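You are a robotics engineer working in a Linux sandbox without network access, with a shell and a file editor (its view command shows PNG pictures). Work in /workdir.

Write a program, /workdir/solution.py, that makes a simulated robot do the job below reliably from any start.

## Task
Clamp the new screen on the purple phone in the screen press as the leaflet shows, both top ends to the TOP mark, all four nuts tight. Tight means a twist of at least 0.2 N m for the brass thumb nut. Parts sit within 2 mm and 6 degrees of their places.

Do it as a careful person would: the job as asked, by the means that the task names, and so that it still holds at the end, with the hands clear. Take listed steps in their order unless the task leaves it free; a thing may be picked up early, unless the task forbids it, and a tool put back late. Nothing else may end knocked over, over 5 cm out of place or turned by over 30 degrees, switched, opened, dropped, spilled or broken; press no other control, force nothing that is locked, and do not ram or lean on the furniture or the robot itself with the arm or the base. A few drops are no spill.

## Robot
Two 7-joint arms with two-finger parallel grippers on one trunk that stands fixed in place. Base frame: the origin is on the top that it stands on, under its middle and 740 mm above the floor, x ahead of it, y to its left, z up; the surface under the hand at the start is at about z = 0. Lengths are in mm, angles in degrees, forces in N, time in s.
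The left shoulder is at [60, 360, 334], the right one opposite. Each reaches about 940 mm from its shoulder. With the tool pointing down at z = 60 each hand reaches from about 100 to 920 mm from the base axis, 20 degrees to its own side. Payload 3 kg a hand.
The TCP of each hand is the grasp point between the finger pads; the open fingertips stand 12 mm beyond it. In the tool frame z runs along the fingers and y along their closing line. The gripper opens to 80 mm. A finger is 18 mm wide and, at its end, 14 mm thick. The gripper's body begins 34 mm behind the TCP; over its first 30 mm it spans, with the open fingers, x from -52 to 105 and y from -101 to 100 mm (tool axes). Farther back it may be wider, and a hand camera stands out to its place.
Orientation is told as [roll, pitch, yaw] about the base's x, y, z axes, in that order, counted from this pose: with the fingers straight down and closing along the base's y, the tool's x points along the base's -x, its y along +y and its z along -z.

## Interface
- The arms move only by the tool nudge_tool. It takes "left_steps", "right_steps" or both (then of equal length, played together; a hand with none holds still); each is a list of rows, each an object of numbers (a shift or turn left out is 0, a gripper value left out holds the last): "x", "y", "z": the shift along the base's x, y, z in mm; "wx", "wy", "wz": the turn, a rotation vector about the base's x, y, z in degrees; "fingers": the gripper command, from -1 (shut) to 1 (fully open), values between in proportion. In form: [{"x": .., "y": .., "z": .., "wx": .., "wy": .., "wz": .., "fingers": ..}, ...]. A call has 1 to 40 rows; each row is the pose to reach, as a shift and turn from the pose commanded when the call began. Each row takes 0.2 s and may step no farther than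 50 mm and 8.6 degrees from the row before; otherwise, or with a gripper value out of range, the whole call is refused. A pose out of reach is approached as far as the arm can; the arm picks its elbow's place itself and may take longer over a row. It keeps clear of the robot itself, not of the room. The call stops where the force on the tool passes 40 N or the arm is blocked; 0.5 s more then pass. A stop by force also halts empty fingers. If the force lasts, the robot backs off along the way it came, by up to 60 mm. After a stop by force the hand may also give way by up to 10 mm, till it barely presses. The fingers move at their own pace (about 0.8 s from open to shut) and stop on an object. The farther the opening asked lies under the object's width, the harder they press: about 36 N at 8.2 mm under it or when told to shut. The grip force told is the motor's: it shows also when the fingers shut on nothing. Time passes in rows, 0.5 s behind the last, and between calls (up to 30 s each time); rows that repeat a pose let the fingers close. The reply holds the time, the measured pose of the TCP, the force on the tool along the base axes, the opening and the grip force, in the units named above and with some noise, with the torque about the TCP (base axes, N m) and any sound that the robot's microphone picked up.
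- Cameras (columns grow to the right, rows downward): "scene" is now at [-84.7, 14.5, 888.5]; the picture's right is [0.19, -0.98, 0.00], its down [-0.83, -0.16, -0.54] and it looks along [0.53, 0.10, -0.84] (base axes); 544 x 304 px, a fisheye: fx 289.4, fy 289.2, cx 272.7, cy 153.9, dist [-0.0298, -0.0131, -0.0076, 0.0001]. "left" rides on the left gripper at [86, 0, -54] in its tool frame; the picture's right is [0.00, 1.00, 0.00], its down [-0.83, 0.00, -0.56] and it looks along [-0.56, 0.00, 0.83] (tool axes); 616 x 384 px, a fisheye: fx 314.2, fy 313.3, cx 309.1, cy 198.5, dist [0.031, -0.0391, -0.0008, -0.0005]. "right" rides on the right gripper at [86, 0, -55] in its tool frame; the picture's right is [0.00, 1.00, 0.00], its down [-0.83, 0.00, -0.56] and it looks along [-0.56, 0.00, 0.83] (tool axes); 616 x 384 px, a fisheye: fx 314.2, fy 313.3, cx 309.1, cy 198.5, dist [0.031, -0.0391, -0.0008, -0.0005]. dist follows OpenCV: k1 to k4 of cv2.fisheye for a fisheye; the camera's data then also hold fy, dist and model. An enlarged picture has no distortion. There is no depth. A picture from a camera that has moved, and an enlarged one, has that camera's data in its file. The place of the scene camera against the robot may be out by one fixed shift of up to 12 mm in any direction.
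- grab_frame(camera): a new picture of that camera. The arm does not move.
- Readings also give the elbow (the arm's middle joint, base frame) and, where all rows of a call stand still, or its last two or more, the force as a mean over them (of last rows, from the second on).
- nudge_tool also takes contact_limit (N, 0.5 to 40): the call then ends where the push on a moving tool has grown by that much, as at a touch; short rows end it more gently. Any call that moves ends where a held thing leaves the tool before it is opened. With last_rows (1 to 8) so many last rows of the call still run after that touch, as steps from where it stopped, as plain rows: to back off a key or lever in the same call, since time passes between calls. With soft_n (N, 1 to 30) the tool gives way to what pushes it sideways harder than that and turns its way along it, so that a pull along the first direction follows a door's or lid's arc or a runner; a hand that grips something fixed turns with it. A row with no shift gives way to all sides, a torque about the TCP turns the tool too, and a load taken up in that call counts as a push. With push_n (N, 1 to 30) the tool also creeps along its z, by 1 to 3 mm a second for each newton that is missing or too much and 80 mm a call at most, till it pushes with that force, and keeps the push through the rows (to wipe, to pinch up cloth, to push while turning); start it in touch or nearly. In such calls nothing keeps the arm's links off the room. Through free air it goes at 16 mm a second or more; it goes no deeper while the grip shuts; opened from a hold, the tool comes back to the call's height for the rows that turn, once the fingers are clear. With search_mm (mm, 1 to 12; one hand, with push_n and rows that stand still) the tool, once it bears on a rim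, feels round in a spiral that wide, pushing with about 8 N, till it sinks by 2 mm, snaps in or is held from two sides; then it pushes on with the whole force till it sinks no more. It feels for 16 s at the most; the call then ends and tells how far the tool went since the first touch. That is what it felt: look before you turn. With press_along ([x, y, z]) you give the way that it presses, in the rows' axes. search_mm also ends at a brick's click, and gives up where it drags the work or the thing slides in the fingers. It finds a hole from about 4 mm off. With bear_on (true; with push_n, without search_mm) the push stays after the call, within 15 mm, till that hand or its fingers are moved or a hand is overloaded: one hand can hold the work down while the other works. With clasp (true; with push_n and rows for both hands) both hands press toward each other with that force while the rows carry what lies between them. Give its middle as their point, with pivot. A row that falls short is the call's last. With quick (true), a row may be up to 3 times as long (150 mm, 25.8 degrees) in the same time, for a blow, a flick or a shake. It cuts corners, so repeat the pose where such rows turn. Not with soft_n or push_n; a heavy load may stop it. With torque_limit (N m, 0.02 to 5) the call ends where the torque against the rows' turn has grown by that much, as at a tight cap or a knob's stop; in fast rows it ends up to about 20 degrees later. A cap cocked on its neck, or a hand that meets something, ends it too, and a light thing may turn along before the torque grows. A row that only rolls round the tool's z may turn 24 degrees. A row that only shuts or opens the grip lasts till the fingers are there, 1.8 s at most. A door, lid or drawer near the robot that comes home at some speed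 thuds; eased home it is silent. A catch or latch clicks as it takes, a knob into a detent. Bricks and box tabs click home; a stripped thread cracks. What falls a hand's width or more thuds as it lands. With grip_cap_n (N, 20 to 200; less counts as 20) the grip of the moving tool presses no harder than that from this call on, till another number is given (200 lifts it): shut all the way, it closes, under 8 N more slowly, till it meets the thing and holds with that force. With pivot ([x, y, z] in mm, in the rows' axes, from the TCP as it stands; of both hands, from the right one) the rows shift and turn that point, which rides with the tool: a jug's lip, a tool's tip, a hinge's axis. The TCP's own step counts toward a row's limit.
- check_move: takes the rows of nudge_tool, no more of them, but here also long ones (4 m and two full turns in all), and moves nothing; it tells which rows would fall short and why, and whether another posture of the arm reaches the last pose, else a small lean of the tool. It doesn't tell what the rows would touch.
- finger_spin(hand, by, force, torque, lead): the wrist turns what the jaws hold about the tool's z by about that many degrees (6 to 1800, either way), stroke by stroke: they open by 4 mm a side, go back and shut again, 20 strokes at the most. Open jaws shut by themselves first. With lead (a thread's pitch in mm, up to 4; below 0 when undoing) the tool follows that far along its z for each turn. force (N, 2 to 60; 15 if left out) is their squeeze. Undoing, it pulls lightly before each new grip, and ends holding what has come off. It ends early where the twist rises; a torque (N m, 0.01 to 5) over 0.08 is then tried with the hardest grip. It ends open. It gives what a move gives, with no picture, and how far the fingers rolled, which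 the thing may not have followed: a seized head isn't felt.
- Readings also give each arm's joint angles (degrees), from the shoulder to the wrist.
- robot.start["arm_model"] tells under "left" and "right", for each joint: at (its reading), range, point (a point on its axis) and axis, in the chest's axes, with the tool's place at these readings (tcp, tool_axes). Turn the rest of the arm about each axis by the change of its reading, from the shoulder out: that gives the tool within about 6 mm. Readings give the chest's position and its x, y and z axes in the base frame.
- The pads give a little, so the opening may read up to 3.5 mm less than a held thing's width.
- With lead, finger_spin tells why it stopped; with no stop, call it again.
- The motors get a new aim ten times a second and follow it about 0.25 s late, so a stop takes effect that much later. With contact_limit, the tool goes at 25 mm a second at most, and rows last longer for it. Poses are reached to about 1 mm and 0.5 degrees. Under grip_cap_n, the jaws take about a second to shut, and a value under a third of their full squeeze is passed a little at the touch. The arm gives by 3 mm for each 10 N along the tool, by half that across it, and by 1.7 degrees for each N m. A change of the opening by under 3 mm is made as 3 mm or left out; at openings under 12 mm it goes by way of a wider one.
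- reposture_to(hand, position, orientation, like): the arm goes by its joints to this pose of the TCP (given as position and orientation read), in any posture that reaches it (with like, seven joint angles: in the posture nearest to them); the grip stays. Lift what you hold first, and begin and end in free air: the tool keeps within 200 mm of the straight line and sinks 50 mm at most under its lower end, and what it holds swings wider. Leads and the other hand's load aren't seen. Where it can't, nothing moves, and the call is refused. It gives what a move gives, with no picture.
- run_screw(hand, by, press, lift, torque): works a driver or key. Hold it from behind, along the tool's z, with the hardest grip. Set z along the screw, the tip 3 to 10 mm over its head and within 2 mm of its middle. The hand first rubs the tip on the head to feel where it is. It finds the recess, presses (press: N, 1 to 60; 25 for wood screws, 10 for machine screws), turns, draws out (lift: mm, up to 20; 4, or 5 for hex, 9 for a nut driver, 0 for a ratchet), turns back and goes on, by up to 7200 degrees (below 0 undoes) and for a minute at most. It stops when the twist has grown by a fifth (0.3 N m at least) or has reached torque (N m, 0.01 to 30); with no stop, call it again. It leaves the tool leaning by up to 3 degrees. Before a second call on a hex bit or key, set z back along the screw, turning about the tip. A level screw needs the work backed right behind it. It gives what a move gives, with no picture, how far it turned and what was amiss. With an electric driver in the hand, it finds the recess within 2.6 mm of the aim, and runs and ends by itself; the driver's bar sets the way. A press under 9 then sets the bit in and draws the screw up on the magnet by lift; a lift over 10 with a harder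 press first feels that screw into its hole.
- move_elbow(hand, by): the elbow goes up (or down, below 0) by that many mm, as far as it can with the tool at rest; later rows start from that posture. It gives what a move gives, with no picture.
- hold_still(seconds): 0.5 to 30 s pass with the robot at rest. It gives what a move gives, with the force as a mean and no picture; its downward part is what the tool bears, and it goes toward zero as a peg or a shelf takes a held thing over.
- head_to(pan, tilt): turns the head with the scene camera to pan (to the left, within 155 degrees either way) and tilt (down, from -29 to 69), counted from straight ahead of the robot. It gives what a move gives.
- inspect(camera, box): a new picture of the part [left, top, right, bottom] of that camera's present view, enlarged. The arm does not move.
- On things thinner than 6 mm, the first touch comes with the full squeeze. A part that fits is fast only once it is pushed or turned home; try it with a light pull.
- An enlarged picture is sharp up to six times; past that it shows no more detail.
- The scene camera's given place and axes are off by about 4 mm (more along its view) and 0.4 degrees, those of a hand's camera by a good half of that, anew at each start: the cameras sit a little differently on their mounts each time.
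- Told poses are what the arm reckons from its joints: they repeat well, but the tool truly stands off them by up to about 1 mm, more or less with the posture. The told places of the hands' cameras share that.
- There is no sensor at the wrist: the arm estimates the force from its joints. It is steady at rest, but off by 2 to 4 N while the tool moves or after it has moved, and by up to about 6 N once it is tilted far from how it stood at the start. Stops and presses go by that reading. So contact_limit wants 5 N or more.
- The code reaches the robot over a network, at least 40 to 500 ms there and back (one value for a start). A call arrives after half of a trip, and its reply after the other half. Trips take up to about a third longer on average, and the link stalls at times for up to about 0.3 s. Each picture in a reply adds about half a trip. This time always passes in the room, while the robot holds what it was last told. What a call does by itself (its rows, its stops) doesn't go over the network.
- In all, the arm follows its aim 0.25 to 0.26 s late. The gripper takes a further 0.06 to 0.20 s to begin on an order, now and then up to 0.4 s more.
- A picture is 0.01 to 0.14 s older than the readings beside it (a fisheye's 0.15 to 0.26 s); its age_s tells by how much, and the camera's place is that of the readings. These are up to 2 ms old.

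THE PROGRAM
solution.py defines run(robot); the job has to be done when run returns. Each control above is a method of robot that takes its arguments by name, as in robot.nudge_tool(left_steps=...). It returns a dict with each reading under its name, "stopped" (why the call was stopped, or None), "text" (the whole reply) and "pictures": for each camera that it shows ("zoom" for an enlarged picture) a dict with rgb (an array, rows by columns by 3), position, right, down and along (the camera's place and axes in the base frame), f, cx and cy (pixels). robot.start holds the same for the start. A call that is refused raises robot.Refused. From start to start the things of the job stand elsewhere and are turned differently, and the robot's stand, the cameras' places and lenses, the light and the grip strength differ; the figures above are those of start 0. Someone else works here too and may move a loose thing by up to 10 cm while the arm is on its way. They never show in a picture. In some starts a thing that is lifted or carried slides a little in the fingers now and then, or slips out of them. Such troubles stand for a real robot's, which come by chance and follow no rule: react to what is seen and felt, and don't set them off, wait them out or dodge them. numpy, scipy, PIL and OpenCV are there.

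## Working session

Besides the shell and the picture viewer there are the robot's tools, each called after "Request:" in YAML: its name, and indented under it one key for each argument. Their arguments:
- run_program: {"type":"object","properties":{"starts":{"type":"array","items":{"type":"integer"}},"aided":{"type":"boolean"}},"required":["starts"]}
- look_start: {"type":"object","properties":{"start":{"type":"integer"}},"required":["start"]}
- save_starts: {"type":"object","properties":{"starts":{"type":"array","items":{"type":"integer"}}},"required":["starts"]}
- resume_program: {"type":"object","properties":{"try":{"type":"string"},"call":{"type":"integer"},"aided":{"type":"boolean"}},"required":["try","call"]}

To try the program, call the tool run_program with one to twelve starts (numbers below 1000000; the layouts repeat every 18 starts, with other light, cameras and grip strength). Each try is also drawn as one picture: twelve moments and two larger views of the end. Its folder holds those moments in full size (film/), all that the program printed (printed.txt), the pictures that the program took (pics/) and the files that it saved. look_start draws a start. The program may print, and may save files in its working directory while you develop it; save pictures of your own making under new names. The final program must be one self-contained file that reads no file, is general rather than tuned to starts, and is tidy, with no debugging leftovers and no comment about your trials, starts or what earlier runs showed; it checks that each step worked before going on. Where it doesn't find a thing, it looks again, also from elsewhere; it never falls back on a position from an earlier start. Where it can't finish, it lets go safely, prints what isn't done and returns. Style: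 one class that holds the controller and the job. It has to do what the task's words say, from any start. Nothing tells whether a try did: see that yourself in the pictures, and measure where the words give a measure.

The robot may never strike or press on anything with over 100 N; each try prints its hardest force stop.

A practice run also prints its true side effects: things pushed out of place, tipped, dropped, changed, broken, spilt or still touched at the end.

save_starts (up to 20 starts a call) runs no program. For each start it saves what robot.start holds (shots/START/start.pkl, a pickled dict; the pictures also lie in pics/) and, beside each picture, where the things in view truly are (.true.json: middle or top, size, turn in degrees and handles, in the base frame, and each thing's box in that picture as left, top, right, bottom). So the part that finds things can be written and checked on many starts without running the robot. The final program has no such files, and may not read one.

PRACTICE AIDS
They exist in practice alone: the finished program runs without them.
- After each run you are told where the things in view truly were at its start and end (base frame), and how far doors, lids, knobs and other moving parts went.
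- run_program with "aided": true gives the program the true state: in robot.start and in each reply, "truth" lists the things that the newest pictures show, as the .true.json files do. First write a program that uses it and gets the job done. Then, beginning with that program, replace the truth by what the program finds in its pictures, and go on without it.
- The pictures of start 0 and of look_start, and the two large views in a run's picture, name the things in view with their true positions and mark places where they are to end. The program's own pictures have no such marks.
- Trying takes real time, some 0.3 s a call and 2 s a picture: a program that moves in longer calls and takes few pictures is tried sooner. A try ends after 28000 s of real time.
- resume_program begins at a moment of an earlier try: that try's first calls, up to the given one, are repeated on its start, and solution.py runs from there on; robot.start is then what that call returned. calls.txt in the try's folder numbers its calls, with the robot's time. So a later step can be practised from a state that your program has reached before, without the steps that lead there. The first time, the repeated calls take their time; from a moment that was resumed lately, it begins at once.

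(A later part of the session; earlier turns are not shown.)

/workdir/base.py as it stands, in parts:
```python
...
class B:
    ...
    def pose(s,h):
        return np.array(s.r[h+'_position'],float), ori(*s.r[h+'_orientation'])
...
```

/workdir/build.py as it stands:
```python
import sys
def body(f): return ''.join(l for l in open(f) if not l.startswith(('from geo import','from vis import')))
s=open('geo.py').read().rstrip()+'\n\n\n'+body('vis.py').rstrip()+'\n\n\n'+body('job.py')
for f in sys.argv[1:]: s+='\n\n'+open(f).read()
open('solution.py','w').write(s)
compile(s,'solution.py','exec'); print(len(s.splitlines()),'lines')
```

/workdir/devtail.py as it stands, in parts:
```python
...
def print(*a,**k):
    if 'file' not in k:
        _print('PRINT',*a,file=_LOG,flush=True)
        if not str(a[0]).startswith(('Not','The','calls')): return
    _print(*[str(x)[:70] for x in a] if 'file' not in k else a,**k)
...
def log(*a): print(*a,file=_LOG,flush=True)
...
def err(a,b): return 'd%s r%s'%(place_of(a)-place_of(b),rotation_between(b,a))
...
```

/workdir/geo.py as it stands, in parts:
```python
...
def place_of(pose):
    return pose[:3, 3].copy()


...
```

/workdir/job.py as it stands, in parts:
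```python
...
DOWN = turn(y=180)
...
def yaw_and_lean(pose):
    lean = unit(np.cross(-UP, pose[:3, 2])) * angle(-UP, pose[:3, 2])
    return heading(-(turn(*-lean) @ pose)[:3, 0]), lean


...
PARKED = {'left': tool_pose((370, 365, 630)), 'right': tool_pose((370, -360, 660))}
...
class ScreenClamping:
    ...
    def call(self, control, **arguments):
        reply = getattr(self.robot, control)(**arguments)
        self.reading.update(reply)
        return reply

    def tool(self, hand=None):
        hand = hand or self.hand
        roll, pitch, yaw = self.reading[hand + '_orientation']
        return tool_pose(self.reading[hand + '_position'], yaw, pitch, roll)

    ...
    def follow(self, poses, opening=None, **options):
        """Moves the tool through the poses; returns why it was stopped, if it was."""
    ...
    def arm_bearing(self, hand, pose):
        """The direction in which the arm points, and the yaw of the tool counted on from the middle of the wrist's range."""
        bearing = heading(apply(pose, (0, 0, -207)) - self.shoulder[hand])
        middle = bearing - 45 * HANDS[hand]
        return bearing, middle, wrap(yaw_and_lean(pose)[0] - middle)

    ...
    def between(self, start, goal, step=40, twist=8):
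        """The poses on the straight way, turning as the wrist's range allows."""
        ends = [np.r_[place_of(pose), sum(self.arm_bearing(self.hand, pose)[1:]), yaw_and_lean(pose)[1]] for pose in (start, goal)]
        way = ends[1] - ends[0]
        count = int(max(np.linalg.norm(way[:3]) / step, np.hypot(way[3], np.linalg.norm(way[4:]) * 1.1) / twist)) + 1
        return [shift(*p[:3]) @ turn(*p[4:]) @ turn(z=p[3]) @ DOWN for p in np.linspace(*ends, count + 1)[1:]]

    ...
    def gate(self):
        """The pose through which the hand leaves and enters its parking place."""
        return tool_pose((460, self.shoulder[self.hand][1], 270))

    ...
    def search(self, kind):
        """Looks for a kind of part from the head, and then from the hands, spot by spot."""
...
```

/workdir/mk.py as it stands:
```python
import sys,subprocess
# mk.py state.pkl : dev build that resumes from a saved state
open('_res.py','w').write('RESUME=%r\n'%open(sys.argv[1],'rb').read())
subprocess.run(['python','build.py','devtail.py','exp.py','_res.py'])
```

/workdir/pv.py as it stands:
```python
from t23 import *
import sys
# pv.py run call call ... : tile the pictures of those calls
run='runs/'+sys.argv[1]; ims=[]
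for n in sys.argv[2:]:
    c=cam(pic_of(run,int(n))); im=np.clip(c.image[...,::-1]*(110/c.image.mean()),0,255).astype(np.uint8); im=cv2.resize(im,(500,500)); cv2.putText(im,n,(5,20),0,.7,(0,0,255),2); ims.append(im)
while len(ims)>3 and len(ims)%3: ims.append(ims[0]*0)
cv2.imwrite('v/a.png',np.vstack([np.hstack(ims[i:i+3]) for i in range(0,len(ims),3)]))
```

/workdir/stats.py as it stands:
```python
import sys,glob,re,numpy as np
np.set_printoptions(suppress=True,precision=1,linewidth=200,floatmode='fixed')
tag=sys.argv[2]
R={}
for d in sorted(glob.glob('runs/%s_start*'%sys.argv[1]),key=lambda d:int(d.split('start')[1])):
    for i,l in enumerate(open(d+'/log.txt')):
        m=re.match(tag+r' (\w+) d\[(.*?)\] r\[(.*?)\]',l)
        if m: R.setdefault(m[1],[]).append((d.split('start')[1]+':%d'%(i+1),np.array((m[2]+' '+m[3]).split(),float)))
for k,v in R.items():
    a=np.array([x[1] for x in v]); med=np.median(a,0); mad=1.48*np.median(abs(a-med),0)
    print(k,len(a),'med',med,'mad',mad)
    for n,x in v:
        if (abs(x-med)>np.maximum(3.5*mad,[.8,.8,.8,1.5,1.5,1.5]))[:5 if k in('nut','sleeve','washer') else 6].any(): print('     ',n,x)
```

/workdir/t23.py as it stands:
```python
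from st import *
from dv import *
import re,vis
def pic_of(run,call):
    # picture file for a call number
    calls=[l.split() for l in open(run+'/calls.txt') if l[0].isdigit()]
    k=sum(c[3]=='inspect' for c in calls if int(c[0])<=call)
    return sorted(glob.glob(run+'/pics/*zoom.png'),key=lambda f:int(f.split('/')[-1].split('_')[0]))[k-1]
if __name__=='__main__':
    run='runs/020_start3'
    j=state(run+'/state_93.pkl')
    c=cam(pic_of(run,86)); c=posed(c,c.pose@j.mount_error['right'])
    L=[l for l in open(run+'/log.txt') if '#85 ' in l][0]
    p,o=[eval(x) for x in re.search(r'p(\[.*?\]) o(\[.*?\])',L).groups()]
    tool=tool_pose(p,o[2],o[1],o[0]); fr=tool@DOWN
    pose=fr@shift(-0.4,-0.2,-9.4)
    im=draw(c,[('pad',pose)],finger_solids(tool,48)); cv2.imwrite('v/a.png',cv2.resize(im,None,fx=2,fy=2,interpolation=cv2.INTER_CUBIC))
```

View /workdir/v/a.png

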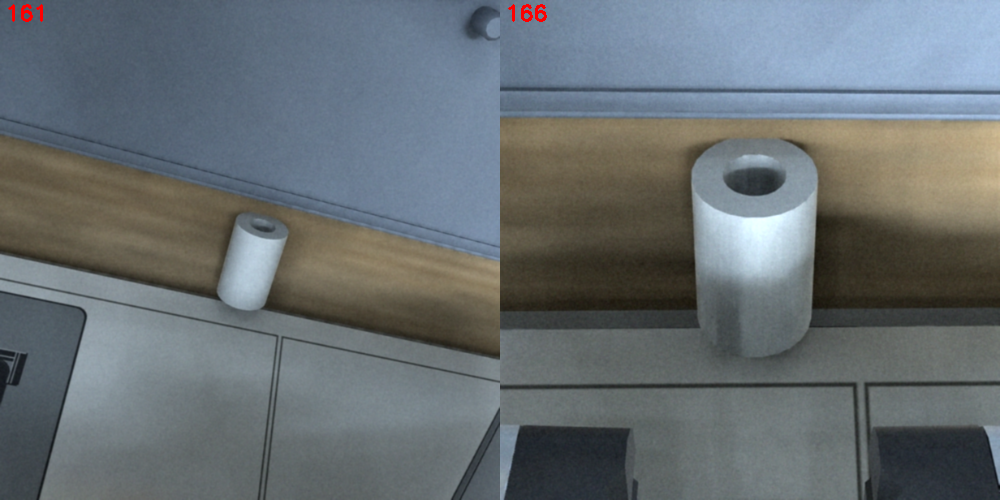

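```bash
cd /workdir && sed -n 648,812p runs/020_start7/log.txt | cut -c1-190 | grep -v "inspect\|  fit"
```

```text
   #442 t943 nudge_tool r  p[503.2, -415.1, 102.8] o[-0.1, 0.0, -15.1] F[0.5, 0.2, 1.0] w79.8 g0 el[195, -357, 631] q7=3 q4=148
STOCK 0.8s 
     nut [ 502.67 -413.77    7.5 ] yaw -103.9 tilt 0.0 0.98 TRUE [502.0, -414.0, 8.0] yaw 6.0 tilt 0
PLAN True nut direct right cost 0.63 pick [ 502.67 -413.77   15.3 ] yaw -13.9 lean [-0. -0.] put [ 261.36 -103.3    65.3 ] yaw 0.0 lean [ 0. -0.]
   #447 t946 nudge_tool r  p[502.2, -414.0, 48.7] o[-0.1, 0.0, -14.1] F[0.0, -1.1, 0.1] w32.7 g0 el[242, -352, 605] q7=-4 q4=146
   #449 t951 nudge_tool r {'contact_limit': 8} p[502.7, -413.4, 15.1] o[-0.1, 0.0, -14.1] F[0.1, -0.9, 0.9] w32.7 g0 el[270, -351, 584] q7=-7 q4=144
FELT d[ 0.1   0.52 -0.2 ] r[-0.1   0.02 -0.19]
   #450 t953 nudge_tool r {'grip_cap_n': 200} p[503.5, -413.3, 15.2] o[0.0, -0.1, -14.2] F[2.5, 0.1, 0.9] w23.6 g30 el[270, -351, 584] q7=-7 q4=144
   #451 t955 nudge_tool r  p[502.5, -414.1, 58.6] o[-0.1, 0.0, -14.2] F[1.2, -0.7, 1.1] w23.6 g30 el[234, -349, 610] q7=-4 q4=146
   #453 t958 nudge_tool r  p[262.0, -103.1, 86.9] o[0.1, -0.1, -0.2] F[1.1, -0.9, -0.7] w23.6 g30 el[107, -300, 652] q7=52 q4=169
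INHAND nut d[-0.    1.15  0.48] r[ 0.06  0.07 -0.  ] now [-0.73  0.33 -7.22] yaw -89.7 tilt 0.2
PRESS d[-0.67  1.29  0.41] r[-0.07  0.    0.1 ]
   #456 t961 nudge_tool r  p[261.4, -102.0, 78.6] o[0.1, -0.1, -0.3] F[1.1, -0.2, 0.0] w23.6 g30 el[115, -290, 648] q7=52 q4=168
   #457 t963 nudge_tool r {'contact_limit': 8} p[261.5, -101.8, 71.5] o[0.0, 0.0, -0.2] F[0.8, -0.9, 1.0] w23.6 g30 el[122, -283, 645] q7=53 q4=168 STOP stopped in row 6 (right hand): F chan
FELT d[0.03 0.55 1.52] r[ 0.14  0.17 -0.02]
   #458 t1012 finger_spin r {'hand': 'right', 'by': 720, 'force': 15, 'torque': 0.3, 'lead': 1} p[260.7, -102.2, 69.6] o[-0.5, 0.3, -0.2] F[-0.7, -0.3, 0.8] w37.6 g0 el[128, -284, 644] q7=56
      TEXT ['fingers rolled: 720.0', 'strokes: 5']
   #459 t1016 nudge_tool r  p[260.9, -102.0, 69.4] o[0.1, 0.6, 60.4] F[-0.5, -1.1, 1.3] w37.6 g0 el[132, -287, 644] q7=-3 q4=168
   #460 t1017 nudge_tool r {'contact_limit': 8} p[260.8, -103.9, 70.1] o[-0.1, -0.1, 60.4] F[0.0, -0.8, 1.2] w37.6 g0 el[130, -288, 645] q7=-2 q4=168
FELT d[-0.56 -0.6  -0.2 ] r[ 0.04 -0.14  0.  ]
   #461 t1067 finger_spin r {'hand': 'right', 'by': 720, 'force': 15, 'torque': 0.3, 'lead': 1} p[260.8, -101.7, 68.6] o[0.0, -0.8, 60.3] F[-0.1, -0.9, 0.0] w39.5 g0 el[137, -289, 643] q7=1 
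      TEXT ['fingers rolled: 720.0', 'strokes: 6']
   #462 t1068 nudge_tool r {'contact_limit': 8} p[261.0, -103.4, 68.6] o[0.2, -0.1, 60.3] F[0.3, -0.6, 0.4] w39.5 g0 el[136, -290, 644] q7=-1 q4=168
FELT d[-0.36 -0.1   0.3 ] r[0.19 0.12 0.  ]
   #463 t1118 finger_spin r {'hand': 'right', 'by': 720, 'force': 15, 'torque': 0.3, 'lead': 1} p[257.8, -104.1, 70.5] o[0.1, -0.3, 60.1] F[-0.4, -0.9, -0.1] w37.6 g0 el[131, -291, 645] q7=-
      TEXT ['fingers rolled: 720.0', 'strokes: 6']
   #464 t1120 nudge_tool r {'contact_limit': 8} p[261.3, -103.7, 66.3] o[0.1, -0.3, 60.1] F[-0.6, -0.3, 0.7] w37.6 g0 el[141, -289, 643] q7=2 q4=168
FELT d[-0.06 -0.4   0.  ] r[ 0.31 -0.06 -0.  ]
   #465 t1155 finger_spin r {'hand': 'right', 'by': 720, 'force': 15, 'torque': 0.3, 'lead': 1} p[257.6, -106.5, 66.7] o[0.0, 0.0, 95.1] F[0.0, -0.5, 1.1] w37.6 g0 el[140, -292, 643] q7=-31 
      TEXT ['fingers rolled: 136.0', 'strokes: 5', 'stopped: the twist at the wrist rose to the torque asked for']
   #466 t1158 nudge_tool r  p[257.3, -105.8, 95.2] o[0.0, 0.0, 95.0] F[-0.1, -0.7, 0.7] w37.6 g0 el[81, -300, 654] q7=-51 q4=170
   #468 t1159 nudge_tool r  p[261.4, -103.4, 142.5] o[0.0, -0.2, 90.1] F[-0.7, -0.4, 0.5] w79.4 g0 el[14, -328, 656] q7=-54 q4=169
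PRINT-ish PRESS MOVED [313. -65.] [309. -67.]
SEAT nut None
PRINT the nut does not sit in its place yet
   #471 t1161 nudge_tool r  p[261.4, -103.4, 142.5] o[0.0, -0.2, 90.1] F[-0.7, -0.3, 0.5] w79.4 g0 el[15, -328, 656] q7=-54 q4=169
SEAT nut None
   #474 t1166 nudge_tool r  p[460.1, -360.5, 270.1] o[-0.1, 0.3, 0.1] F[-1.5, -0.1, 0.5] w79.4 g0 el[25, -313, 655] q7=-8 q4=150
   #475 t1169 nudge_tool r  p[369.6, -359.4, 659.9] o[-0.1, 0.0, 0.1] F[0.1, -0.1, 0.4] w79.4 g0 el[-35, -299, 640] q7=-10 q4=100
   #476 t1170 move_elbow r {'hand': 'right', 'by': 250} p[369.6, -359.6, 659.8] o[-0.1, 0.0, 0.1] F[0.1, -0.2, 0.4] w79.4 g0 el[-35, -299, 641] q7=-10 q4=100
      TEXT ['right hand out of reach, approached as far as the arm can: row 1']
   #477 t1172 nudge_tool l  p[440.3, 361.3, 349.9] o[0.0, 0.3, 0.0] F[-2.1, 2.7, -0.9] w80.2 g0 el[-26, 300, 643] q7=-9 q4=146
   #478 t1174 nudge_tool l  p[460.4, 359.9, 269.9] o[0.0, 0.1, 0.1] F[-2.3, -1.0, 0.1] w80.2 g0 el[25, 315, 656] q7=-8 q4=150
   #480 t1176 nudge_tool l  p[421.1, 141.7, 209.8] o[0.0, 0.1, 0.1] F[-1.8, 1.1, -0.7] w80.2 g0 el[55, 302, 655] q7=21 q4=150
   #481 t1178 nudge_tool l  p[384.1, -43.6, 159.4] o[-0.1, 0.3, -7.9] F[-2.2, 1.7, 0.4] w80.2 g0 el[205, 299, 620] q7=59 q4=133
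   #482 t1180 nudge_tool l  p[344.9, -61.8, 158.0] o[0.1, -0.1, -62.9] F[-1.4, 1.0, 0.2] w80.2 g0 el[219, 308, 615] q7=15 q4=134
   #483 t1182 nudge_tool l  p[311.2, -78.2, 155.5] o[0.0, -0.1, -109.9] F[-1.7, 1.6, -1.0] w80.2 g0 el[247, 318, 599] q7=-22 q4=134
   #484 t1184 nudge_tool l  p[283.9, -92.0, 154.2] o[0.1, 0.0, -148.7] F[-1.8, 1.0, -1.2] w80.2 g0 el[273, 322, 578] q7=-51 q4=133
   #485 t1186 move_elbow l {'hand': 'left', 'by': 250} p[283.9, -92.0, 153.6] o[0.0, 0.0, -148.6] F[-2.0, 1.9, -1.7] w80.2 g0 el[183, 273, 624] q7=-70 q4=136
      TEXT ['left hand out of reach, approached as far as the arm can: row 1']
   #486 t1188 nudge_tool l  p[261.3, -103.3, 152.9] o[0.1, 0.2, -179.8] F[-1.8, 2.1, -0.7] w80.2 g0 el[194, 274, 619] q7=-94 q4=135
STOCK 0.5s
   #489 t1190 nudge_tool l  p[261.1, -103.0, 247.4] o[-0.1, -0.1, -179.8] F[-2.3, 1.5, 0.6] w80.2 g0 el[71, 280, 651] q7=-117 q4=133
STOCK 0.7s
PRINT the nut is not where it was
===== recover call 490
   #492 t1193 nudge_tool l  p[261.2, -103.2, 252.4] o[-0.1, -0.1, 179.7] F[-2.2, 1.8, 0.2] w80.2 g0 el[63, 279, 651] q7=-119 q4=133
   #494 t1196 nudge_tool l  p[399.0, 11.7, 173.8] o[0.0, -0.3, -156.5] F[-1.3, 1.3, 0.3] w80.2 g0 el[165, 315, 640] q7=-102 q4=140
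   #495 t1198 nudge_tool l  p[417.4, 116.4, 203.3] o[0.2, 0.0, -109.8] F[-1.4, 2.3, -1.4] w80.2 g0 el[59, 288, 653] q7=-88 q4=148
   #496 t1200 nudge_tool l  p[438.5, 237.5, 236.7] o[0.0, 0.2, -54.9] F[-1.9, 3.4, 0.6] w80.2 g0 el[12, 259, 641] q7=-57 q4=152
   #497 t1202 nudge_tool l  p[459.8, 360.0, 270.0] o[-0.1, 0.1, -0.5] F[-0.8, 0.9, -0.3] w80.2 g0 el[30, 233, 634] q7=-22 q4=149
   #498 t1205 nudge_tool l  p[370.2, 364.9, 629.8] o[0.0, 0.1, -0.1] F[-2.3, 0.1, -2.5] w80.2 g0 el[-22, 227, 621] q7=-23 q4=107
   #499 t1206 move_elbow l {'hand': 'left', 'by': 250} p[370.0, 365.2, 629.7] o[0.0, 0.1, 0.0] F[-2.6, 1.1, -0.6] w80.2 g0 el[-51, 307, 636] q7=-9 q4=107
      TEXT ['left hand out of reach, approached as far as the arm can: row 1']
   #500 t1209 nudge_tool r  p[460.0, -360.2, 270.0] o[-0.1, 0.0, 0.1] F[-0.8, -0.6, 0.9] w79.4 g0 el[25, -310, 655] q7=-9 q4=150
   #502 t1213 nudge_tool r  p[438.7, -402.1, 102.3] o[0.0, -0.1, 90.0] F[0.6, -1.0, 2.0] w79.4 g0 el[152, -372, 647] q7=-96 q4=160
STOCK 0.9s 
     nut [ 436.38 -399.83   10.5 ] yaw -148.2 tilt 0.0 0.99 TRUE [361.0, -104.0, 58.0] yaw -145.0 tilt 0
PLAN True nut direct right cost 0.62 pick [ 436.38 -399.83   18.3 ] yaw 1.8 lean [ 0. -0.] put [ 261.36 -103.3    65.3 ] yaw 0.0 lean [ 0. -0.]
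   #507 t1219 nudge_tool r  p[436.6, -399.9, 49.3] o[0.0, 0.1, 1.8] F[0.3, -0.2, 1.6] w33.1 g0 el[211, -373, 623] q7=-9 q4=158
   #509 t1223 nudge_tool r {'contact_limit': 8} p[437.8, -399.5, 24.1] o[0.1, 0.1, 1.8] F[-0.3, -0.3, 0.8] w33.1 g1 el[238, -376, 607] q7=-10 q4=157 STOP stopped in row 16 (right hand): F ch
FELT d[1.08 0.22 5.8 ] r[ 0.1   0.1  -0.05]
PRINT a finger met something beside the nut
===== recover call 509
   #511 t1227 nudge_tool r  p[436.4, -399.6, 124.8] o[0.0, 0.1, 1.8] F[-0.5, 0.1, 0.7] w33.1 g0 el[125, -368, 654] q7=-8 q4=160
   #513 t1229 nudge_tool r  p[435.9, -399.8, 106.1] o[0.0, -0.2, 0.0] F[-0.2, -0.1, 0.4] w79.4 g0 el[146, -369, 649] q7=-6 q4=160
STOCK 0.4s 
     nut [ 436.62 -399.87   10.5 ] yaw -48.5 tilt 0.0 1.00 TRUE [361.0, -104.0, 58.0] yaw -145.0 tilt 0
PLAN True nut direct right cost 0.63 pick [ 436.62 -399.87   18.3 ] yaw 26.5 lean [ 0. -0.] put [ 261.36 -103.3    65.3 ] yaw 15.0 lean [ 0. -0.]
   #518 t1233 nudge_tool r  p[436.0, -400.3, 49.2] o[0.0, -0.4, 26.4] F[0.8, -0.9, 0.8] w33.1 g0 el[210, -377, 624] q7=-33 q4=159
   #520 t1237 nudge_tool r {'contact_limit': 8} p[436.8, -400.3, 24.4] o[0.1, -0.4, 26.4] F[0.6, 0.0, 1.2] w33.1 g0 el[237, -381, 607] q7=-33 q4=157 STOP stopped in row 16 (right hand): F ch
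FELT d[ 0.07 -0.36  6.1 ] r[ 0.27 -0.31 -0.09]
PRINT a finger met something beside the nut
===== recover call 520
   #522 t1241 nudge_tool r  p[436.1, -400.2, 124.3] o[0.2, 0.0, 26.4] F[-0.1, -1.4, -0.1] w33.1 g0 el[126, -367, 654] q7=-33 q4=160
   #524 t1243 nudge_tool r  p[436.4, -400.0, 105.3] o[-0.3, 0.2, 30.0] F[0.1, -1.5, 0.9] w80.2 g0 el[147, -369, 649] q7=-35 q4=160
STOCK 0.4s 
     nut [ 436.45 -399.92   10.5 ] yaw -30.9 tilt 0.0 1.02 TRUE [361.0, -104.0, 58.0] yaw -145.0 tilt 0
PLAN True nut direct right cost 0.62 pick [ 436.45 -399.92   18.3 ] yaw -0.9 lean [-0. -0.] put [ 261.36 -103.3    65.3 ] yaw 0.0 lean [ 0. -0.]
   #529 t1246 nudge_tool r  p[436.1, -399.4, 49.1] o[-0.3, 0.0, -0.7] F[0.3, -0.9, 1.3] w33.1 g0 el[211, -373, 623] q7=-6 q4=158
   #531 t1250 nudge_tool r {'contact_limit': 8} p[436.3, -399.9, 24.4] o[-0.2, 0.0, -0.7] F[-0.1, 0.2, 1.0] w33.1 g0 el[237, -376, 608] q7=-6 q4=157 STOP stopped in row 15 (right hand): F ch
FELT d[-0.3  -0.13  6.1 ] r[-0.2   0.    0.18]
PRINT a finger met something beside the nut
===== recover call 531
   #533 t1254 nudge_tool r  p[436.3, -399.9, 125.1] o[0.2, 0.3, -0.7] F[0.1, 0.0, 0.2] w33.1 g0 el[125, -368, 654] q7=-6 q4=160
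   #535 t1256 nudge_tool r  p[436.6, -400.2, 105.7] o[0.2, -0.1, -0.2] F[-0.2, 0.6, 1.4] w80.2 g0 el[147, -369, 649] q7=-7 q4=160
STOCK 0.4s 
     nut [ 436.51 -399.97   10.5 ] yaw -73.5 tilt 0.0 0.99 TRUE [361.0, -104.0, 58.0] yaw -145.0 tilt 0
PLAN True nut direct right cost 0.63 pick [ 436.51 -399.97   18.3 ] yaw -13.5 lean [-0. -0.] put [ 261.36 -103.3    65.3 ] yaw 0.0 lean [ 0. -0.]
   #540 t1259 nudge_tool r  p[436.7, -399.7, 49.6] o[0.3, 0.0, -13.5] F[0.6, -0.4, 1.1] w33.4 g0 el[211, -371, 624] q7=4 q4=158
   #542 t1264 nudge_tool r {'contact_limit': 8} p[436.5, -399.5, 18.7] o[0.3, 0.0, -13.5] F[0.1, -0.7, 1.0] w33.4 g0 el[244, -375, 604] q7=3 q4=157
FELT d[-0.07  0.39  0.4 ] r[ 0.29 -0.07  0.02]
   #543 t1265 nudge_tool r {'grip_cap_n': 200} p[436.4, -399.5, 18.5] o[0.3, 0.0, -13.5] F[0.0, -0.8, 1.2] w23.6 g30 el[244, -375, 603] q7=3 q4=157
   #544 t1267 nudge_tool r  p[436.3, -399.7, 58.9] o[0.3, 0.0, -13.5] F[0.9, -0.3, -0.6] w23.6 g30 el[200, -370, 629] q7=4 q4=159
   #546 t1270 nudge_tool r  p[260.7, -103.1, 87.1] o[0.4, 0.0, -0.1] F[-0.3, -1.0, 0.9] w23.6 g30 el[103, -298, 652] q7=49 q4=169
INHAND nut d[-0.    0.62  0.58] r[ 0.04  0.21 -0.01] now [ 0.26  0.24 -7.42] yaw -60.0 tilt 0.3
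PRESS d[0.   0.   0.33] r[-0.04  0.01 -0.  ]
   #549 t1273 nudge_tool r  p[258.0, -105.5, 80.3] o[0.3, 0.0, 0.4] F[-1.2, -1.4, 5.9] w23.6 g30 el[111, -294, 650] q7=51 q4=170
   #550 t1274 nudge_tool r {'contact_limit': 8} p[257.9, -105.4, 80.4] o[0.4, 0.0, 0.4] F[-0.3, -0.1, 1.2] w23.6 g31 el[111, -294, 650] q7=51 q4=170 STOP stopped in row 2 (right hand): F cha
FELT d[-0.23  0.46 10.32] r[ 0.17  0.2  -0.08]
   #551 t1281 nudge_tool r {'push_n': 8, 'search_mm': 3, 'press_along': [0, 0, -1]} p[254.1, -103.3, 80.3] o[0.2, 0.0, 0.4] F[0.8, -0.6, 0.4] w23.6 g30 el[110, -294, 650] q7=52 q4=170 STOP s
      TEXT ['the right tool went since the first touch: [-3.9, 2.2, 0.0]']
   #552 t1283 nudge_tool r  p[254.3, -103.3, 86.1] o[0.2, 0.0, 0.4] F[0.6, -0.8, 0.1] w23.6 g30 el[101, -298, 652] q7=50 q4=170
INHAND nut d[-0.   -0.06 -0.25] r[ 0.03  0.13 -0.01] now [ 0.26  0.19 -7.67] yaw -60.0 tilt 0.4
PRESS d[0.15 0.09 0.02] r[-0.05  0.02 -0.01]
   #555 t1285 nudge_tool r  p[258.4, -105.7, 80.4] o[0.2, -0.4, 0.4] F[-0.2, -0.4, 1.0] w23.6 g30 el[112, -295, 650] q7=53 q4=170 STOP stopped in row 5 (right hand): F passed its limit at 40
PRINT a move was stopped in row 5 (right hand): the force on the tool passed its limit at 40 N (the readings are from after the stop); the commanded pose is now the measured one
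===== recover call 555
   #557 t1287 nudge_tool r  p[257.9, -106.1, 124.4] o[0.2, -0.5, 0.4] F[-0.2, 0.3, -0.4] w23.6 g30 el[50, -329, 659] q7=44 q4=170
PLAN True nut staging right cost 0.24 pick [ 436.23 -400.03   18.16] yaw -13.5 lean [ 0.15 -0.38] put [433.02  84.51  18.16] yaw 0.0 lean [ 0.24 -0.34]
   #560 t1291 nudge_tool r  p[433.3, 84.8, 32.5] o[0.2, -0.5, -0.1] F[0.1, 0.0, 0.6] w23.6 g30 el[254, -201, 543] q7=63 q4=119
   #561 t1294 nudge_tool r {'contact_limit': 6} p[433.8, 84.3, 18.3] o[0.1, -0.5, -0.1] F[0.3, -2.1, 3.7] w23.6 g30 el[259, -196, 535] q7=63 q4=118
```

```bash
cd /workdir && python pv.py 020_start7 503 508 443; sed -n '636,735p' runs/020_start9/log.txt | cut -c1-190 | grep -v "inspect\|  fit"
```

```text
   #439 t921 nudge_tool r  p[506.6, -408.2, 48.7] o[0.2, -0.2, -2.0] F[1.0, -0.3, 0.7] w33.1 g0 el[236, -420, 603] q7=10 q4=145
   #441 t926 nudge_tool r {'contact_limit': 8} p[506.7, -408.2, 14.8] o[0.2, -0.1, -2.0] F[1.2, 1.0, 0.7] w33.1 g0 el[263, -424, 582] q7=13 q4=143
FELT d[-0.31 -0.14 -0.5 ] r[ 0.2  -0.11 -0.03]
   #442 t927 nudge_tool r {'grip_cap_n': 200} p[506.7, -408.2, 14.8] o[0.2, -0.2, -2.0] F[1.4, 0.9, 0.8] w23.5 g28 el[263, -424, 582] q7=13 q4=143
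   #443 t928 nudge_tool r  p[506.6, -407.7, 57.3] o[0.2, -0.2, -2.0] F[1.0, 1.2, -1.3] w0.0 g21 el[228, -417, 608] q7=9 q4=146 STOP stopped in row 5 (right hand): the held thing left the too
PRINT a move was stopped in row 5 (right hand): the held thing left the tool; the commanded pose is now the measured one
===== recover call 443
   #444 t930 nudge_tool r  p[506.6, -407.9, 57.5] o[0.2, -0.2, -2.0] F[1.4, 0.9, -0.9] w8.1 g0 el[228, -417, 608] q7=9 q4=146
   #446 t933 nudge_tool r  p[506.4, -407.8, 124.9] o[0.2, -0.2, -2.0] F[0.5, 0.7, -0.6] w8.1 g0 el[174, -389, 639] q7=0 q4=147
   #448 t934 nudge_tool r  p[506.3, -407.6, 155.9] o[-0.3, 0.0, -0.1] F[1.0, 1.0, -1.1] w79.5 g0 el[150, -374, 648] q7=-4 q4=147
STOCK 0.4s 
     nut [ 506.68 -408.29    7.5 ] yaw -170.5 tilt 0.0 0.96 TRUE [507.0, -408.0, 8.0] yaw 111.0 tilt 0
   #451 t937 nudge_tool r  p[506.6, -408.3, 102.8] o[-0.2, 0.0, -0.1] F[0.7, 0.4, 1.2] w79.5 g0 el[192, -400, 630] q7=2 q4=147
STOCK 0.4s 
     nut [ 506.59 -408.16    7.5 ] yaw -54.8 tilt 0.0 0.99 TRUE [507.0, -408.0, 8.0] yaw 111.0 tilt 0
PLAN True nut direct right cost 0.62 pick [ 506.59 -408.16   15.3 ] yaw -9.8 lean [-0. -0.] put [ 260.9  -103.19   65.3 ] yaw -14.7 lean [-0. -0.]
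   #456 t940 nudge_tool r  p[506.2, -407.6, 50.0] o[-0.2, -0.1, -9.8] F[1.6, 0.2, 1.5] w33.1 g0 el[235, -415, 604] q7=17 q4=145
   #458 t945 nudge_tool r {'contact_limit': 8} p[507.1, -408.5, 15.5] o[-0.2, -0.1, -9.8] F[-0.1, -0.2, 0.6] w33.1 g0 el[264, -419, 583] q7=20 q4=143
FELT d[ 0.36 -0.32  0.2 ] r[-0.21 -0.06  0.03]
   #459 t946 nudge_tool r {'grip_cap_n': 200} p[507.1, -408.5, 15.5] o[-0.2, -0.1, -9.8] F[-0.1, -0.1, 0.7] w24.4 g28 el[264, -419, 583] q7=20 q4=143
   #460 t948 nudge_tool r  p[506.9, -408.3, 59.8] o[-0.2, -0.1, -9.8] F[0.6, 0.9, -1.8] w24.4 g28 el[227, -412, 610] q7=16 q4=146
   #462 t951 nudge_tool r  p[260.9, -103.4, 87.2] o[0.0, 0.1, -14.8] F[1.1, -0.8, -0.2] w24.4 g28 el[99, -295, 652] q7=63 q4=169
INHAND nut d[ 0.   -0.39  0.43] r[0.01 0.15 0.  ] now [-0.43 -0.1  -7.57] yaw -45.0 tilt 0.3
PRESS d[-0.33  0.36 -0.17] r[-0.06  0.05  0.01]
   #465 t954 nudge_tool r  p[260.8, -102.8, 79.3] o[-0.1, 0.0, -14.8] F[0.3, -0.2, 1.6] w24.4 g28 el[119, -295, 649] q7=70 q4=169
   #466 t956 nudge_tool r {'contact_limit': 8} p[260.7, -102.6, 71.3] o[-0.1, -0.1, -14.8] F[-0.6, -0.2, 3.5] w23.5 g28 el[138, -296, 645] q7=78 q4=168 STOP stopped in row 6 (right hand): F 
FELT d[-0.33  0.17  1.52] r[ 0.2   0.07 -0.1 ]
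   #467 t968 finger_spin r {'hand': 'right', 'by': 720, 'force': 15, 'torque': 0.3, 'lead': 1} p[255.9, -104.8, 77.1] o[-0.3, 0.0, 19.5] F[0.3, -0.9, 1.8] w23.5 g16 el[123, -298, 648] q7=40 
      TEXT ['stopped: the force on the tool passed its limit at 40 N (the readings are from after the stop); the commanded pose is now the measured one', 'fingers rolled: 82.0', 'strokes: 2'
   #468 t970 nudge_tool r  p[256.9, -104.7, 97.1] o[0.1, 0.0, 19.6] F[2.3, -0.5, 0.1] w0.0 g22 el[65, -291, 653] q7=18 q4=169 STOP stopped in row 4 (right hand): the held thing left the tool
PRINT a move was stopped in row 4 (right hand): the held thing left the tool; the commanded pose is now the measured one
===== recover call 468
   #470 t972 nudge_tool r  p[256.5, -104.8, 124.7] o[0.0, 0.1, 19.6] F[-0.2, -0.2, -0.1] w0.0 g22 el[13, -303, 652] q7=12 q4=169
   #472 t973 nudge_tool r  p[260.5, -103.5, 142.7] o[0.0, 0.0, 15.0] F[0.7, -0.4, -0.6] w79.5 g0 el[-12, -310, 649] q7=15 q4=168
PRINT-ish PRESS MOVED [313. -65.] [310. -66.]
SEAT nut d[ 1.7  -3.19  5.51] r[-0.27 -1.    0.04]
   #475 t977 nudge_tool r  p[460.2, -360.0, 270.3] o[0.1, -0.1, -0.1] F[0.1, 0.3, -0.2] w79.5 g0 el[24, -317, 656] q7=-8 q4=150
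   #476 t980 nudge_tool r  p[370.0, -360.3, 659.8] o[0.1, -0.1, -0.1] F[0.2, -1.2, 0.5] w79.5 g0 el[-37, -309, 642] q7=-8 q4=100
   #477 t981 move_elbow r {'hand': 'right', 'by': 250} p[370.1, -360.3, 659.8] o[0.1, -0.1, -0.1] F[-0.1, -1.1, 0.3] w79.5 g0 el[-37, -309, 642] q7=-8 q4=100
      TEXT ['right hand out of reach, approached as far as the arm can: row 1']
   #478 t983 nudge_tool l  p[439.5, 360.5, 349.6] o[0.0, 0.0, -0.2] F[3.6, -0.6, 1.5] w80.0 g0 el[-27, 291, 641] q7=-11 q4=146
   #479 t984 nudge_tool l  p[459.5, 360.0, 269.7] o[0.1, -0.1, -0.1] F[0.1, -1.1, 0.5] w80.0 g0 el[24, 308, 654] q7=-9 q4=151
   #481 t987 nudge_tool l  p[421.7, 141.3, 209.8] o[0.2, -0.1, -0.1] F[2.4, 0.4, 0.6] w80.0 g0 el[52, 296, 654] q7=20 q4=150
   #482 t989 nudge_tool l  p[378.9, -45.6, 159.7] o[-0.2, -0.1, -15.9] F[4.2, -0.2, -1.8] w80.0 g0 el[209, 305, 619] q7=53 q4=133
   #483 t991 nudge_tool l  p[344.7, -62.2, 157.3] o[0.2, -0.1, -62.9] F[2.1, -1.6, 1.6] w80.0 g0 el[228, 314, 610] q7=17 q4=134
   #484 t993 nudge_tool l  p[311.4, -78.8, 154.9] o[-0.1, 0.1, -109.9] F[3.1, -0.1, 0.2] w80.0 g0 el[256, 322, 592] q7=-20 q4=133
   #485 t994 move_elbow l {'hand': 'left', 'by': 250} p[311.4, -78.9, 155.2] o[-0.1, 0.0, -109.7] F[2.5, -0.3, -0.5] w80.0 g0 el[173, 272, 628] q7=-38 q4=136
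      TEXT ['left hand out of reach, approached as far as the arm can: row 1']
   #486 t996 nudge_tool l  p[266.6, -100.3, 153.3] o[-0.1, 0.0, -172.5] F[3.5, -0.6, 0.6] w80.0 g0 el[184, 271, 622] q7=-90 q4=136
   #487 t998 nudge_tool l  p[260.8, -103.1, 152.3] o[-0.1, -0.2, -180.0] F[3.3, 1.8, 1.9] w80.0 g0 el[188, 270, 621] q7=-96 q4=135
STOCK 0.5s
   #490 t1000 nudge_tool l  p[261.0, -103.0, 247.6] o[0.1, 0.0, -179.9] F[2.4, -2.0, -0.7] w80.0 g0 el[76, 283, 651] q7=-116 q4=133
STOCK 1.1s 
     nut [ 252.89 -106.87   56.96] yaw 25.2 tilt 19.0 0.83 TRUE [258.0, -105.0, 63.0] yaw -6.0 tilt 0
PRINT the nut is not where it was
===== recover call 491
   #493 t1003 nudge_tool l  p[261.0, -102.9, 252.7] o[0.1, 0.0, -179.9] F[2.6, 0.0, -0.2] w80.0 g0 el[69, 283, 651] q7=-118 q4=133
   #495 t1005 nudge_tool l  p[252.5, -106.5, 152.1] o[-0.1, 0.0, -150.3] F[2.0, -1.4, 0.5] w80.0 g0 el[185, 267, 621] q7=-66 q4=136
STOCK 2.6s 
     nut [ 256.98 -105.53   63.16] yaw -114.0 tilt 0.0 0.94 TRUE [258.0, -105.0, 63.0] yaw -6.0 tilt 0
PLAN True nut direct left cost 0.01 pick [ 256.98 -105.53   70.96] yaw -159.0 lean [-0.  0.] put [ 260.9  -103.19   65.3 ] yaw -164.7 lean [-0.  0.]
   #500 t1011 nudge_tool l  p[256.6, -106.6, 91.5] o[0.1, 0.1, -159.0] F[2.3, 0.4, 1.8] w32.5 g0 el[228, 244, 589] q7=-65 q4=134
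   #502 t1014 nudge_tool l {'contact_limit': 8} p[257.1, -106.1, 72.4] o[0.1, 0.1, -159.0] F[2.4, -1.9, 2.1] w32.5 g0 el[237, 235, 578] q7=-63 q4=133
FELT d[-0.21 -0.54  0.49] r[-0.06 -0.13 -0.01]
   #503 t1015 nudge_tool l {'grip_cap_n': 200} p[256.4, -104.9, 71.9] o[0.0, 0.1, -159.0] F[0.9, 0.8, 1.6] w23.5 g28 el[237, 235, 578] q7=-63 q4=133
   #504 t1017 nudge_tool l  p[257.1, -106.2, 102.7] o[0.1, 0.1, -159.0] F[2.0, -1.1, 1.7] w0.0 g22 el[221, 249, 595] q7=-67 q4=134 STOP stopped in row 6 (left hand): the held thing left the 
PRINT a move was stopped in row 6 (left hand): the held thing left the tool; the commanded pose is now the measured one
===== recover call 504
   #505 t1018 nudge_tool l  p[257.2, -105.9, 102.6] o[0.1, 0.1, -159.0] F[2.2, -1.1, 1.6] w8.1 g0 el[221, 249, 595] q7=-67 q4=134
   #507 t1020 nudge_tool l  p[257.1, -105.6, 124.6] o[0.1, 0.1, -159.0] F[2.5, -0.8, 0.0] w8.1 g0 el[209, 259, 607] q7=-70 q4=135
   #509 t1022 nudge_tool l  p[257.7, -106.3, 205.0] o[0.0, 0.1, -165.0] F[2.3, -0.6, 0.1] w79.8 g0 el[145, 285, 640] q7=-88 q4=135
PRINT-ish PRESS MOVED [310. -66.] [305. -68.]
STOCK 2.0s
DROPPED nut [252.77 -31.33  58.85] yaw 89.9 tilt 6.2 0.8103376868954378  TRUE [253.0, -29.0, 57.0] yaw 157.0 tilt 0
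   #512 t1036 nudge_tool l  p[259.5, -103.5, 142.6] o[0.0, 0.1, -165.0] F[1.6, -1.0, 2.1] w79.8 g0 el[200, 269, 615] q7=-78 q4=135
```

View /workdir/v/a.png

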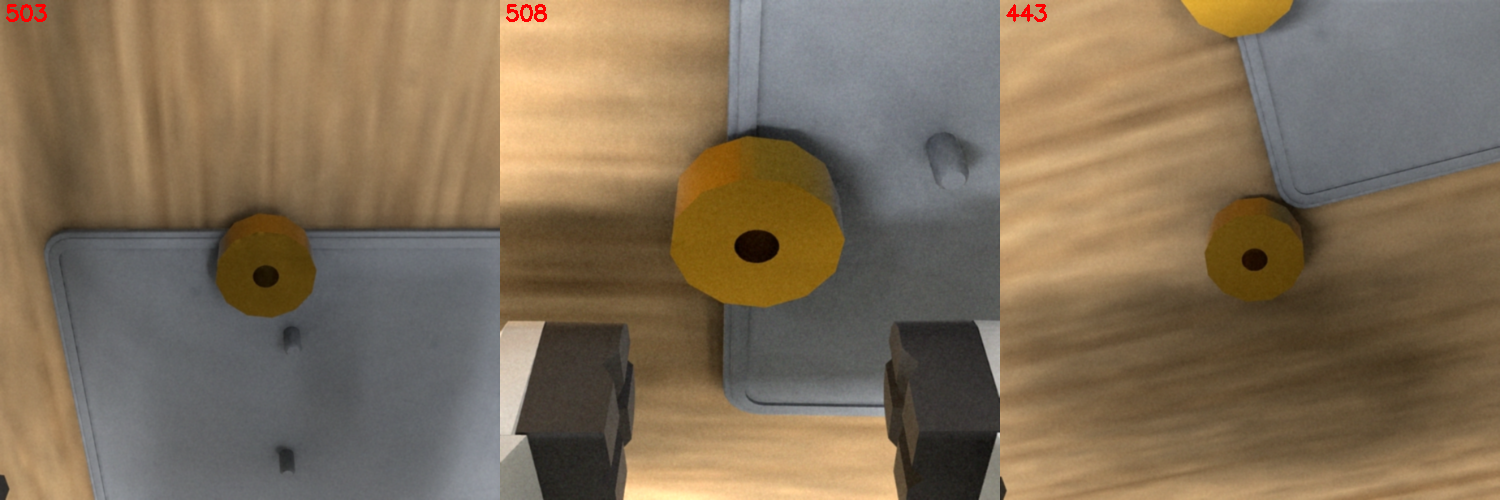

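```bash
cd /workdir && cat > t25.py <<'E'
import glob,re,numpy as np,sys
R=[]
for d in sorted(glob.glob('runs/%s_start*'%sys.argv[1])):
    prev=None;L=open(d+'/log.txt').read().split('\n')
    for i,l in enumerate(L):
        m=re.search(r'#(\d+) t(\d+) (\w+) ([lr]) .*?p(\[.*?\]) o(\[.*?\]).*q4=(\d+)',l)
        if not m: continue
        p=np.array(eval(m[5]))
        if m[3]=='finger_spin':
            t=L[i+1]; R.append((m[4],int(m[7]),np.linalg.norm((p-prev)[:2]),p[2]-prev[2],float(re.search(r'rolled: ([\d.]+)',t)[1]),'torque asked' in t,'stopped' in t and 'torque asked' not in t,d[-7:],m[1],int(m[2])-pt))
        prev=p; pt=int(m[2])
for h in 'lr':
  for lo,hi in((0,120),(120,140),(140,150),(150,160),(160,165),(165,180)):
    x=[r for r in R if r[0]==h and lo<=r[1]<hi]
    if x: print(h,lo,hi,len(x),'drift med %.1f max %.1f'%(np.median([r[2] for r in x]),max(r[2] for r in x)),'odd',[(r[7],r[8]) for r in x if r[6]],'tight rolled',[int(r[4]) for r in x if r[5]])
print('time per call',np.median([r[9] for r in R if r[4]==720]),np.median([r[9] for r in R if r[5]]))
E
python t25.py 020; sed -n '728,762p' runs/020_start13/log.txt | cut -c1-200 | grep -v "inspect\|  fit"
```

```text
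l 120 140 26 drift med 1.3 max 2.4 odd [] tight rolled [64, 114, 312, 39, 45, 21, 2, 21]
l 140 150 29 drift med 1.2 max 2.7 odd [] tight rolled [11, 38, 41, 314, 680, 2, 275, 2, 11]
l 150 160 13 drift med 1.2 max 2.8 odd [] tight rolled [194, 11, 21, 2]
r 120 140 20 drift med 0.9 max 2.0 odd [] tight rolled [2, 217, 319, 11, 63, 56, 185, 693, 308]
r 140 150 20 drift med 0.8 max 1.6 odd [] tight rolled [21, 2, 578, 185, 335, 56, 223, 185, 108, 252, 312]
r 150 160 20 drift med 0.7 max 1.9 odd [] tight rolled [48, 2, 1, 192, 11, 195, 11, 301]
r 160 165 18 drift med 0.6 max 1.8 odd [] tight rolled [130, 64, 21, 2, 2, 48]
r 165 180 5 drift med 3.3 max 5.3 odd [('_start9', '467')] tight rolled [136]
time per call 51.0 15.5
   #511 t1338 move_elbow l {'hand': 'left', 'by': 250} p[260.7, -53.1, 66.0] o[0.1, -0.1, -114.2] F[0.7, 2.2, -2.3] w37.0 g0 el[60, 173, 602] q7=-75 q4=143
      TEXT ['left hand out of reach, approached as far as the arm can: row 1']
   #512 t1340 nudge_tool l  p[260.4, -53.1, 95.0] o[0.1, -0.2, -114.2] F[0.9, 3.4, -3.7] w37.0 g0 el[60, 198, 618] q7=-70 q4=144
   #514 t1342 nudge_tool l  p[262.6, -52.9, 142.5] o[-0.1, 0.2, -120.2] F[1.4, 4.2, -4.0] w80.0 g0 el[74, 245, 639] q7=-65 q4=145
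SEAT nut d[-0.45  0.11  0.4 ] r[0.38 0.09 0.03]
===== install ['nut', array([-38.,  52.])] call 515
   #517 t1346 nudge_tool l  p[417.5, 120.6, 203.8] o[0.2, -0.2, -72.2] F[1.0, 0.7, -1.3] w80.0 g0 el[134, 403, 649] q7=-23 q4=149
   #518 t1347 move_elbow l {'hand': 'left', 'by': 250} p[417.5, 119.8, 203.8] o[0.2, 0.0, -72.5] F[0.9, 0.7, -2.2] w80.0 g0 el[119, 381, 655] q7=-28 q4=149
      TEXT ['left hand out of reach, approached as far as the arm can: row 1']
   #519 t1349 nudge_tool l  p[436.9, 226.8, 233.5] o[-0.1, -0.2, -40.1] F[1.2, 1.4, -2.3] w80.0 g0 el[79, 452, 647] q7=-4 q4=152
   #520 t1350 move_elbow l {'hand': 'left', 'by': 250} p[437.0, 226.9, 233.4] o[-0.1, -0.1, -40.3] F[2.1, 0.5, -1.9] w80.0 g0 el[70, 427, 653] q7=-8 q4=153
      TEXT ['left hand out of reach, approached as far as the arm can: row 1']
   #521 t1352 nudge_tool l  p[455.0, 333.8, 263.0] o[-0.1, 0.0, -8.1] F[1.2, 2.0, -5.4] w80.0 g0 el[35, 469, 641] q7=14 q4=151
   #522 t1353 move_elbow l {'hand': 'left', 'by': 250} p[455.1, 333.3, 262.9] o[0.0, 0.0, -8.3] F[0.7, 2.5, -5.4] w80.0 g0 el[32, 448, 647] q7=10 q4=151
      TEXT ['left hand out of reach, approached as far as the arm can: row 1']
   #523 t1354 nudge_tool l  p[460.5, 359.9, 269.7] o[0.0, 0.1, -0.1] F[2.8, 0.5, -2.0] w80.0 g0 el[29, 462, 643] q7=17 q4=150
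   #524 t1355 move_elbow l {'hand': 'left', 'by': 250} p[460.3, 360.0, 269.6] o[0.0, 0.0, -0.2] F[3.0, 0.9, -2.7] w80.0 g0 el[27, 444, 648] q7=14 q4=150
      TEXT ['left hand out of reach, approached as far as the arm can: row 1']
   #525 t1361 nudge_tool l  p[448.5, 361.0, 314.1] o[0.4, -0.2, -0.1] F[1.8, 0.8, -2.2] w80.0 g0 el[-2, 470, 635] q7=18 q4=148 STOP stopped in row 3 (left hand): the arm was blocked (forearm on someth
      TEXT ['the left forearm leant on something, up to 144 N', 'hardest press of base, trunk or arm so far: 110 N']
PRINT a move was stopped in row 3 (left hand): the arm was blocked (forearm on something outside); the commanded pose is now the measured one
===== recover call 525
   #527 t1363 nudge_tool l  p[448.6, 361.3, 319.0] o[0.4, -0.2, -0.1] F[2.1, 1.7, -2.7] w80.0 g0 el[-3, 476, 633] q7=18 q4=147
      TEXT ['hardest press of base, trunk or arm so far: 110 N']
   #529 t1365 nudge_tool l  p[451.1, 363.2, 306.8] o[0.5, 0.1, 0.2] F[1.3, 1.9, -3.1] w80.0 g0 el[3, 471, 636] q7=18 q4=148 STOP stopped in row 2 (left hand): the arm was blocked; the commanded pose i
      TEXT ['the left forearm leant on something, up to 51 N', 'hardest press of base, trunk or arm so far: 110 N']
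PRINT a move was stopped in row 2 (left hand): the arm was blocked; the commanded pose is now the measured one
===== recover call 529
   #531 t1367 nudge_tool l  p[451.1, 362.9, 311.9] o[0.6, 0.1, 0.2] F[0.6, 2.7, -4.2] w80.0 g0 el[3, 477, 634] q7=19 q4=147
      TEXT ['hardest press of base, trunk or arm so far: 110 N']
   #533 t1369 nudge_tool l  p[454.1, 362.5, 298.1] o[0.6, 0.3, 0.2] F[2.4, 4.1, -1.2] w80.0 g0 el[12, 481, 634] q7=20 q4=148 STOP stopped in row 3 (left hand): the arm was blocked; the commanded pose 
```

```bash
cd /workdir
cat > exp.py <<'E'
def job(j):
    j.aim['left']=j.tool('left'); j.hand='left'
    def rp(pose,swivel=0):
        q=list(j.reading['left_joint angles']); log('before',q)
        b=j.arm_bearing('left',pose)[0]
        q[0],q[2]=-b-swivel,swivel
        y,l=yaw_and_lean(pose)
        yaw,pitch,roll=Rotation.from_matrix((pose@DOWN)[:3,:3]).as_euler('ZYX',degrees=True)
        r=j.call('reposture_to',hand='left',position=[float(v) for v in place_of(pose)],orientation=[float(roll),float(pitch),float(yaw)],like=[float(v) for v in q])
        log('like',q,'after',j.reading['left_joint angles'],err(j.tool(),pose)); j.aim['left']=pose
    rp(j.tool())
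    j.follow([j.aim['left']]*2); log(err(j.tool(),j.aim['left']))
    P=j.between(j.aim['left'],j.gate())
    for i in range(0,len(P),4):
        j.follow(P[i:i+4]); log(j.reading['left_joint angles'])
        if j.reading['left_elbow'][1]>400: rp(j.aim['left'])
    rp(j.gate()); rp(PARKED['left']); rp(j.gate()); rp(j.gate(),20)
E
python mk.py runs/020_start13/state_515.pkl
```

```text
1678 lines
```

Request:
resume_program:
  try: "020_start13"
  call: 517

```text
start 13: the program ran to its end; ended at 1364 s after 9 calls; force stops 0; side effects: none; picture: runs/021_start13/film.png
truly, at the start (base frame, mm): purple phone body middle [273.0, 220.0, 14.0], turned -88.0 degrees; replacement screen middle [358.0, 220.0, 11.0], turned -92.0 degrees; yellow pressure pad middle [460.0, 223.0, 8.0], turned 92.0 degrees; red clamp bar middle [173.0, -94.0, 5.0], turned 26.0 degrees; red clamp bar middle [298.0, -180.0, 8.0], turned -129.0 degrees; white stop sleeve middle [495.0, -141.0, 14.0], turned -89.0 degrees; thick washer middle [268.0, -280.0, 12.0], turned -90.0 degrees; white stop sleeve middle [350.0, 115.0, 14.0], turned -67.0 degrees; thick washer middle [268.0, -325.0, 12.0], turned -90.0 degrees; white stop sleeve middle [514.0, -18.0, 7.0], turned -89.0 degrees; thick washer middle [328.0, -280.0, 12.0], turned -90.0 degrees; white stop sleeve middle [443.0, -61.0, 14.0], turned -111.0 degrees; thick washer middle [328.0, -325.0, 12.0], turned -90.0 degrees; brass thumb nut middle [419.0, 5.0, 11.0], turned -154.0 degrees; brass thumb nut middle [428.0, -217.0, 11.0], turned -90.0 degrees; brass thumb nut middle [485.0, -266.0, 11.0], turned 109.0 degrees
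truly, at the end (base frame, mm): replacement screen middle [313.0, -15.0, 26.0], turned -90.0 degrees; yellow pressure pad middle [313.0, -17.0, 32.0], turned 90.0 degrees; red clamp bar middle [313.0, 23.0, 42.0], turned 90.0 degrees; red clamp bar middle [313.0, -53.0, 42.0], turned -90.0 degrees; white stop sleeve middle [365.0, -53.0, 26.0], turned -104.0 degrees; white stop sleeve middle [261.0, -53.0, 26.0], turned -49.0 degrees; white stop sleeve middle [364.0, 23.0, 26.0], turned 110.0 degrees; white stop sleeve middle [261.0, 23.0, 26.0], turned -68.0 degrees; thick washer middle [364.0, 23.0, 49.0], turned -83.0 degrees; brass thumb nut middle [261.0, 23.0, 57.0], turned -175.0 degrees; brass thumb nut middle [365.0, -53.0, 58.0], turned -129.0 degrees; brass thumb nut middle [261.0, -53.0, 58.0], turned 136.0 degrees; brass thumb nut middle [425.0, -361.0, 9.0], turned -112.0 degrees; keypad handset leaflet middle [639.0, -473.0, 843.0], turned -90.0 degrees; screen press leaflet middle [627.0, -3.0, 133.0], turned -89.0 degrees
calls {'calls': 9, 'pics': 0} cpu 2 real 27
```

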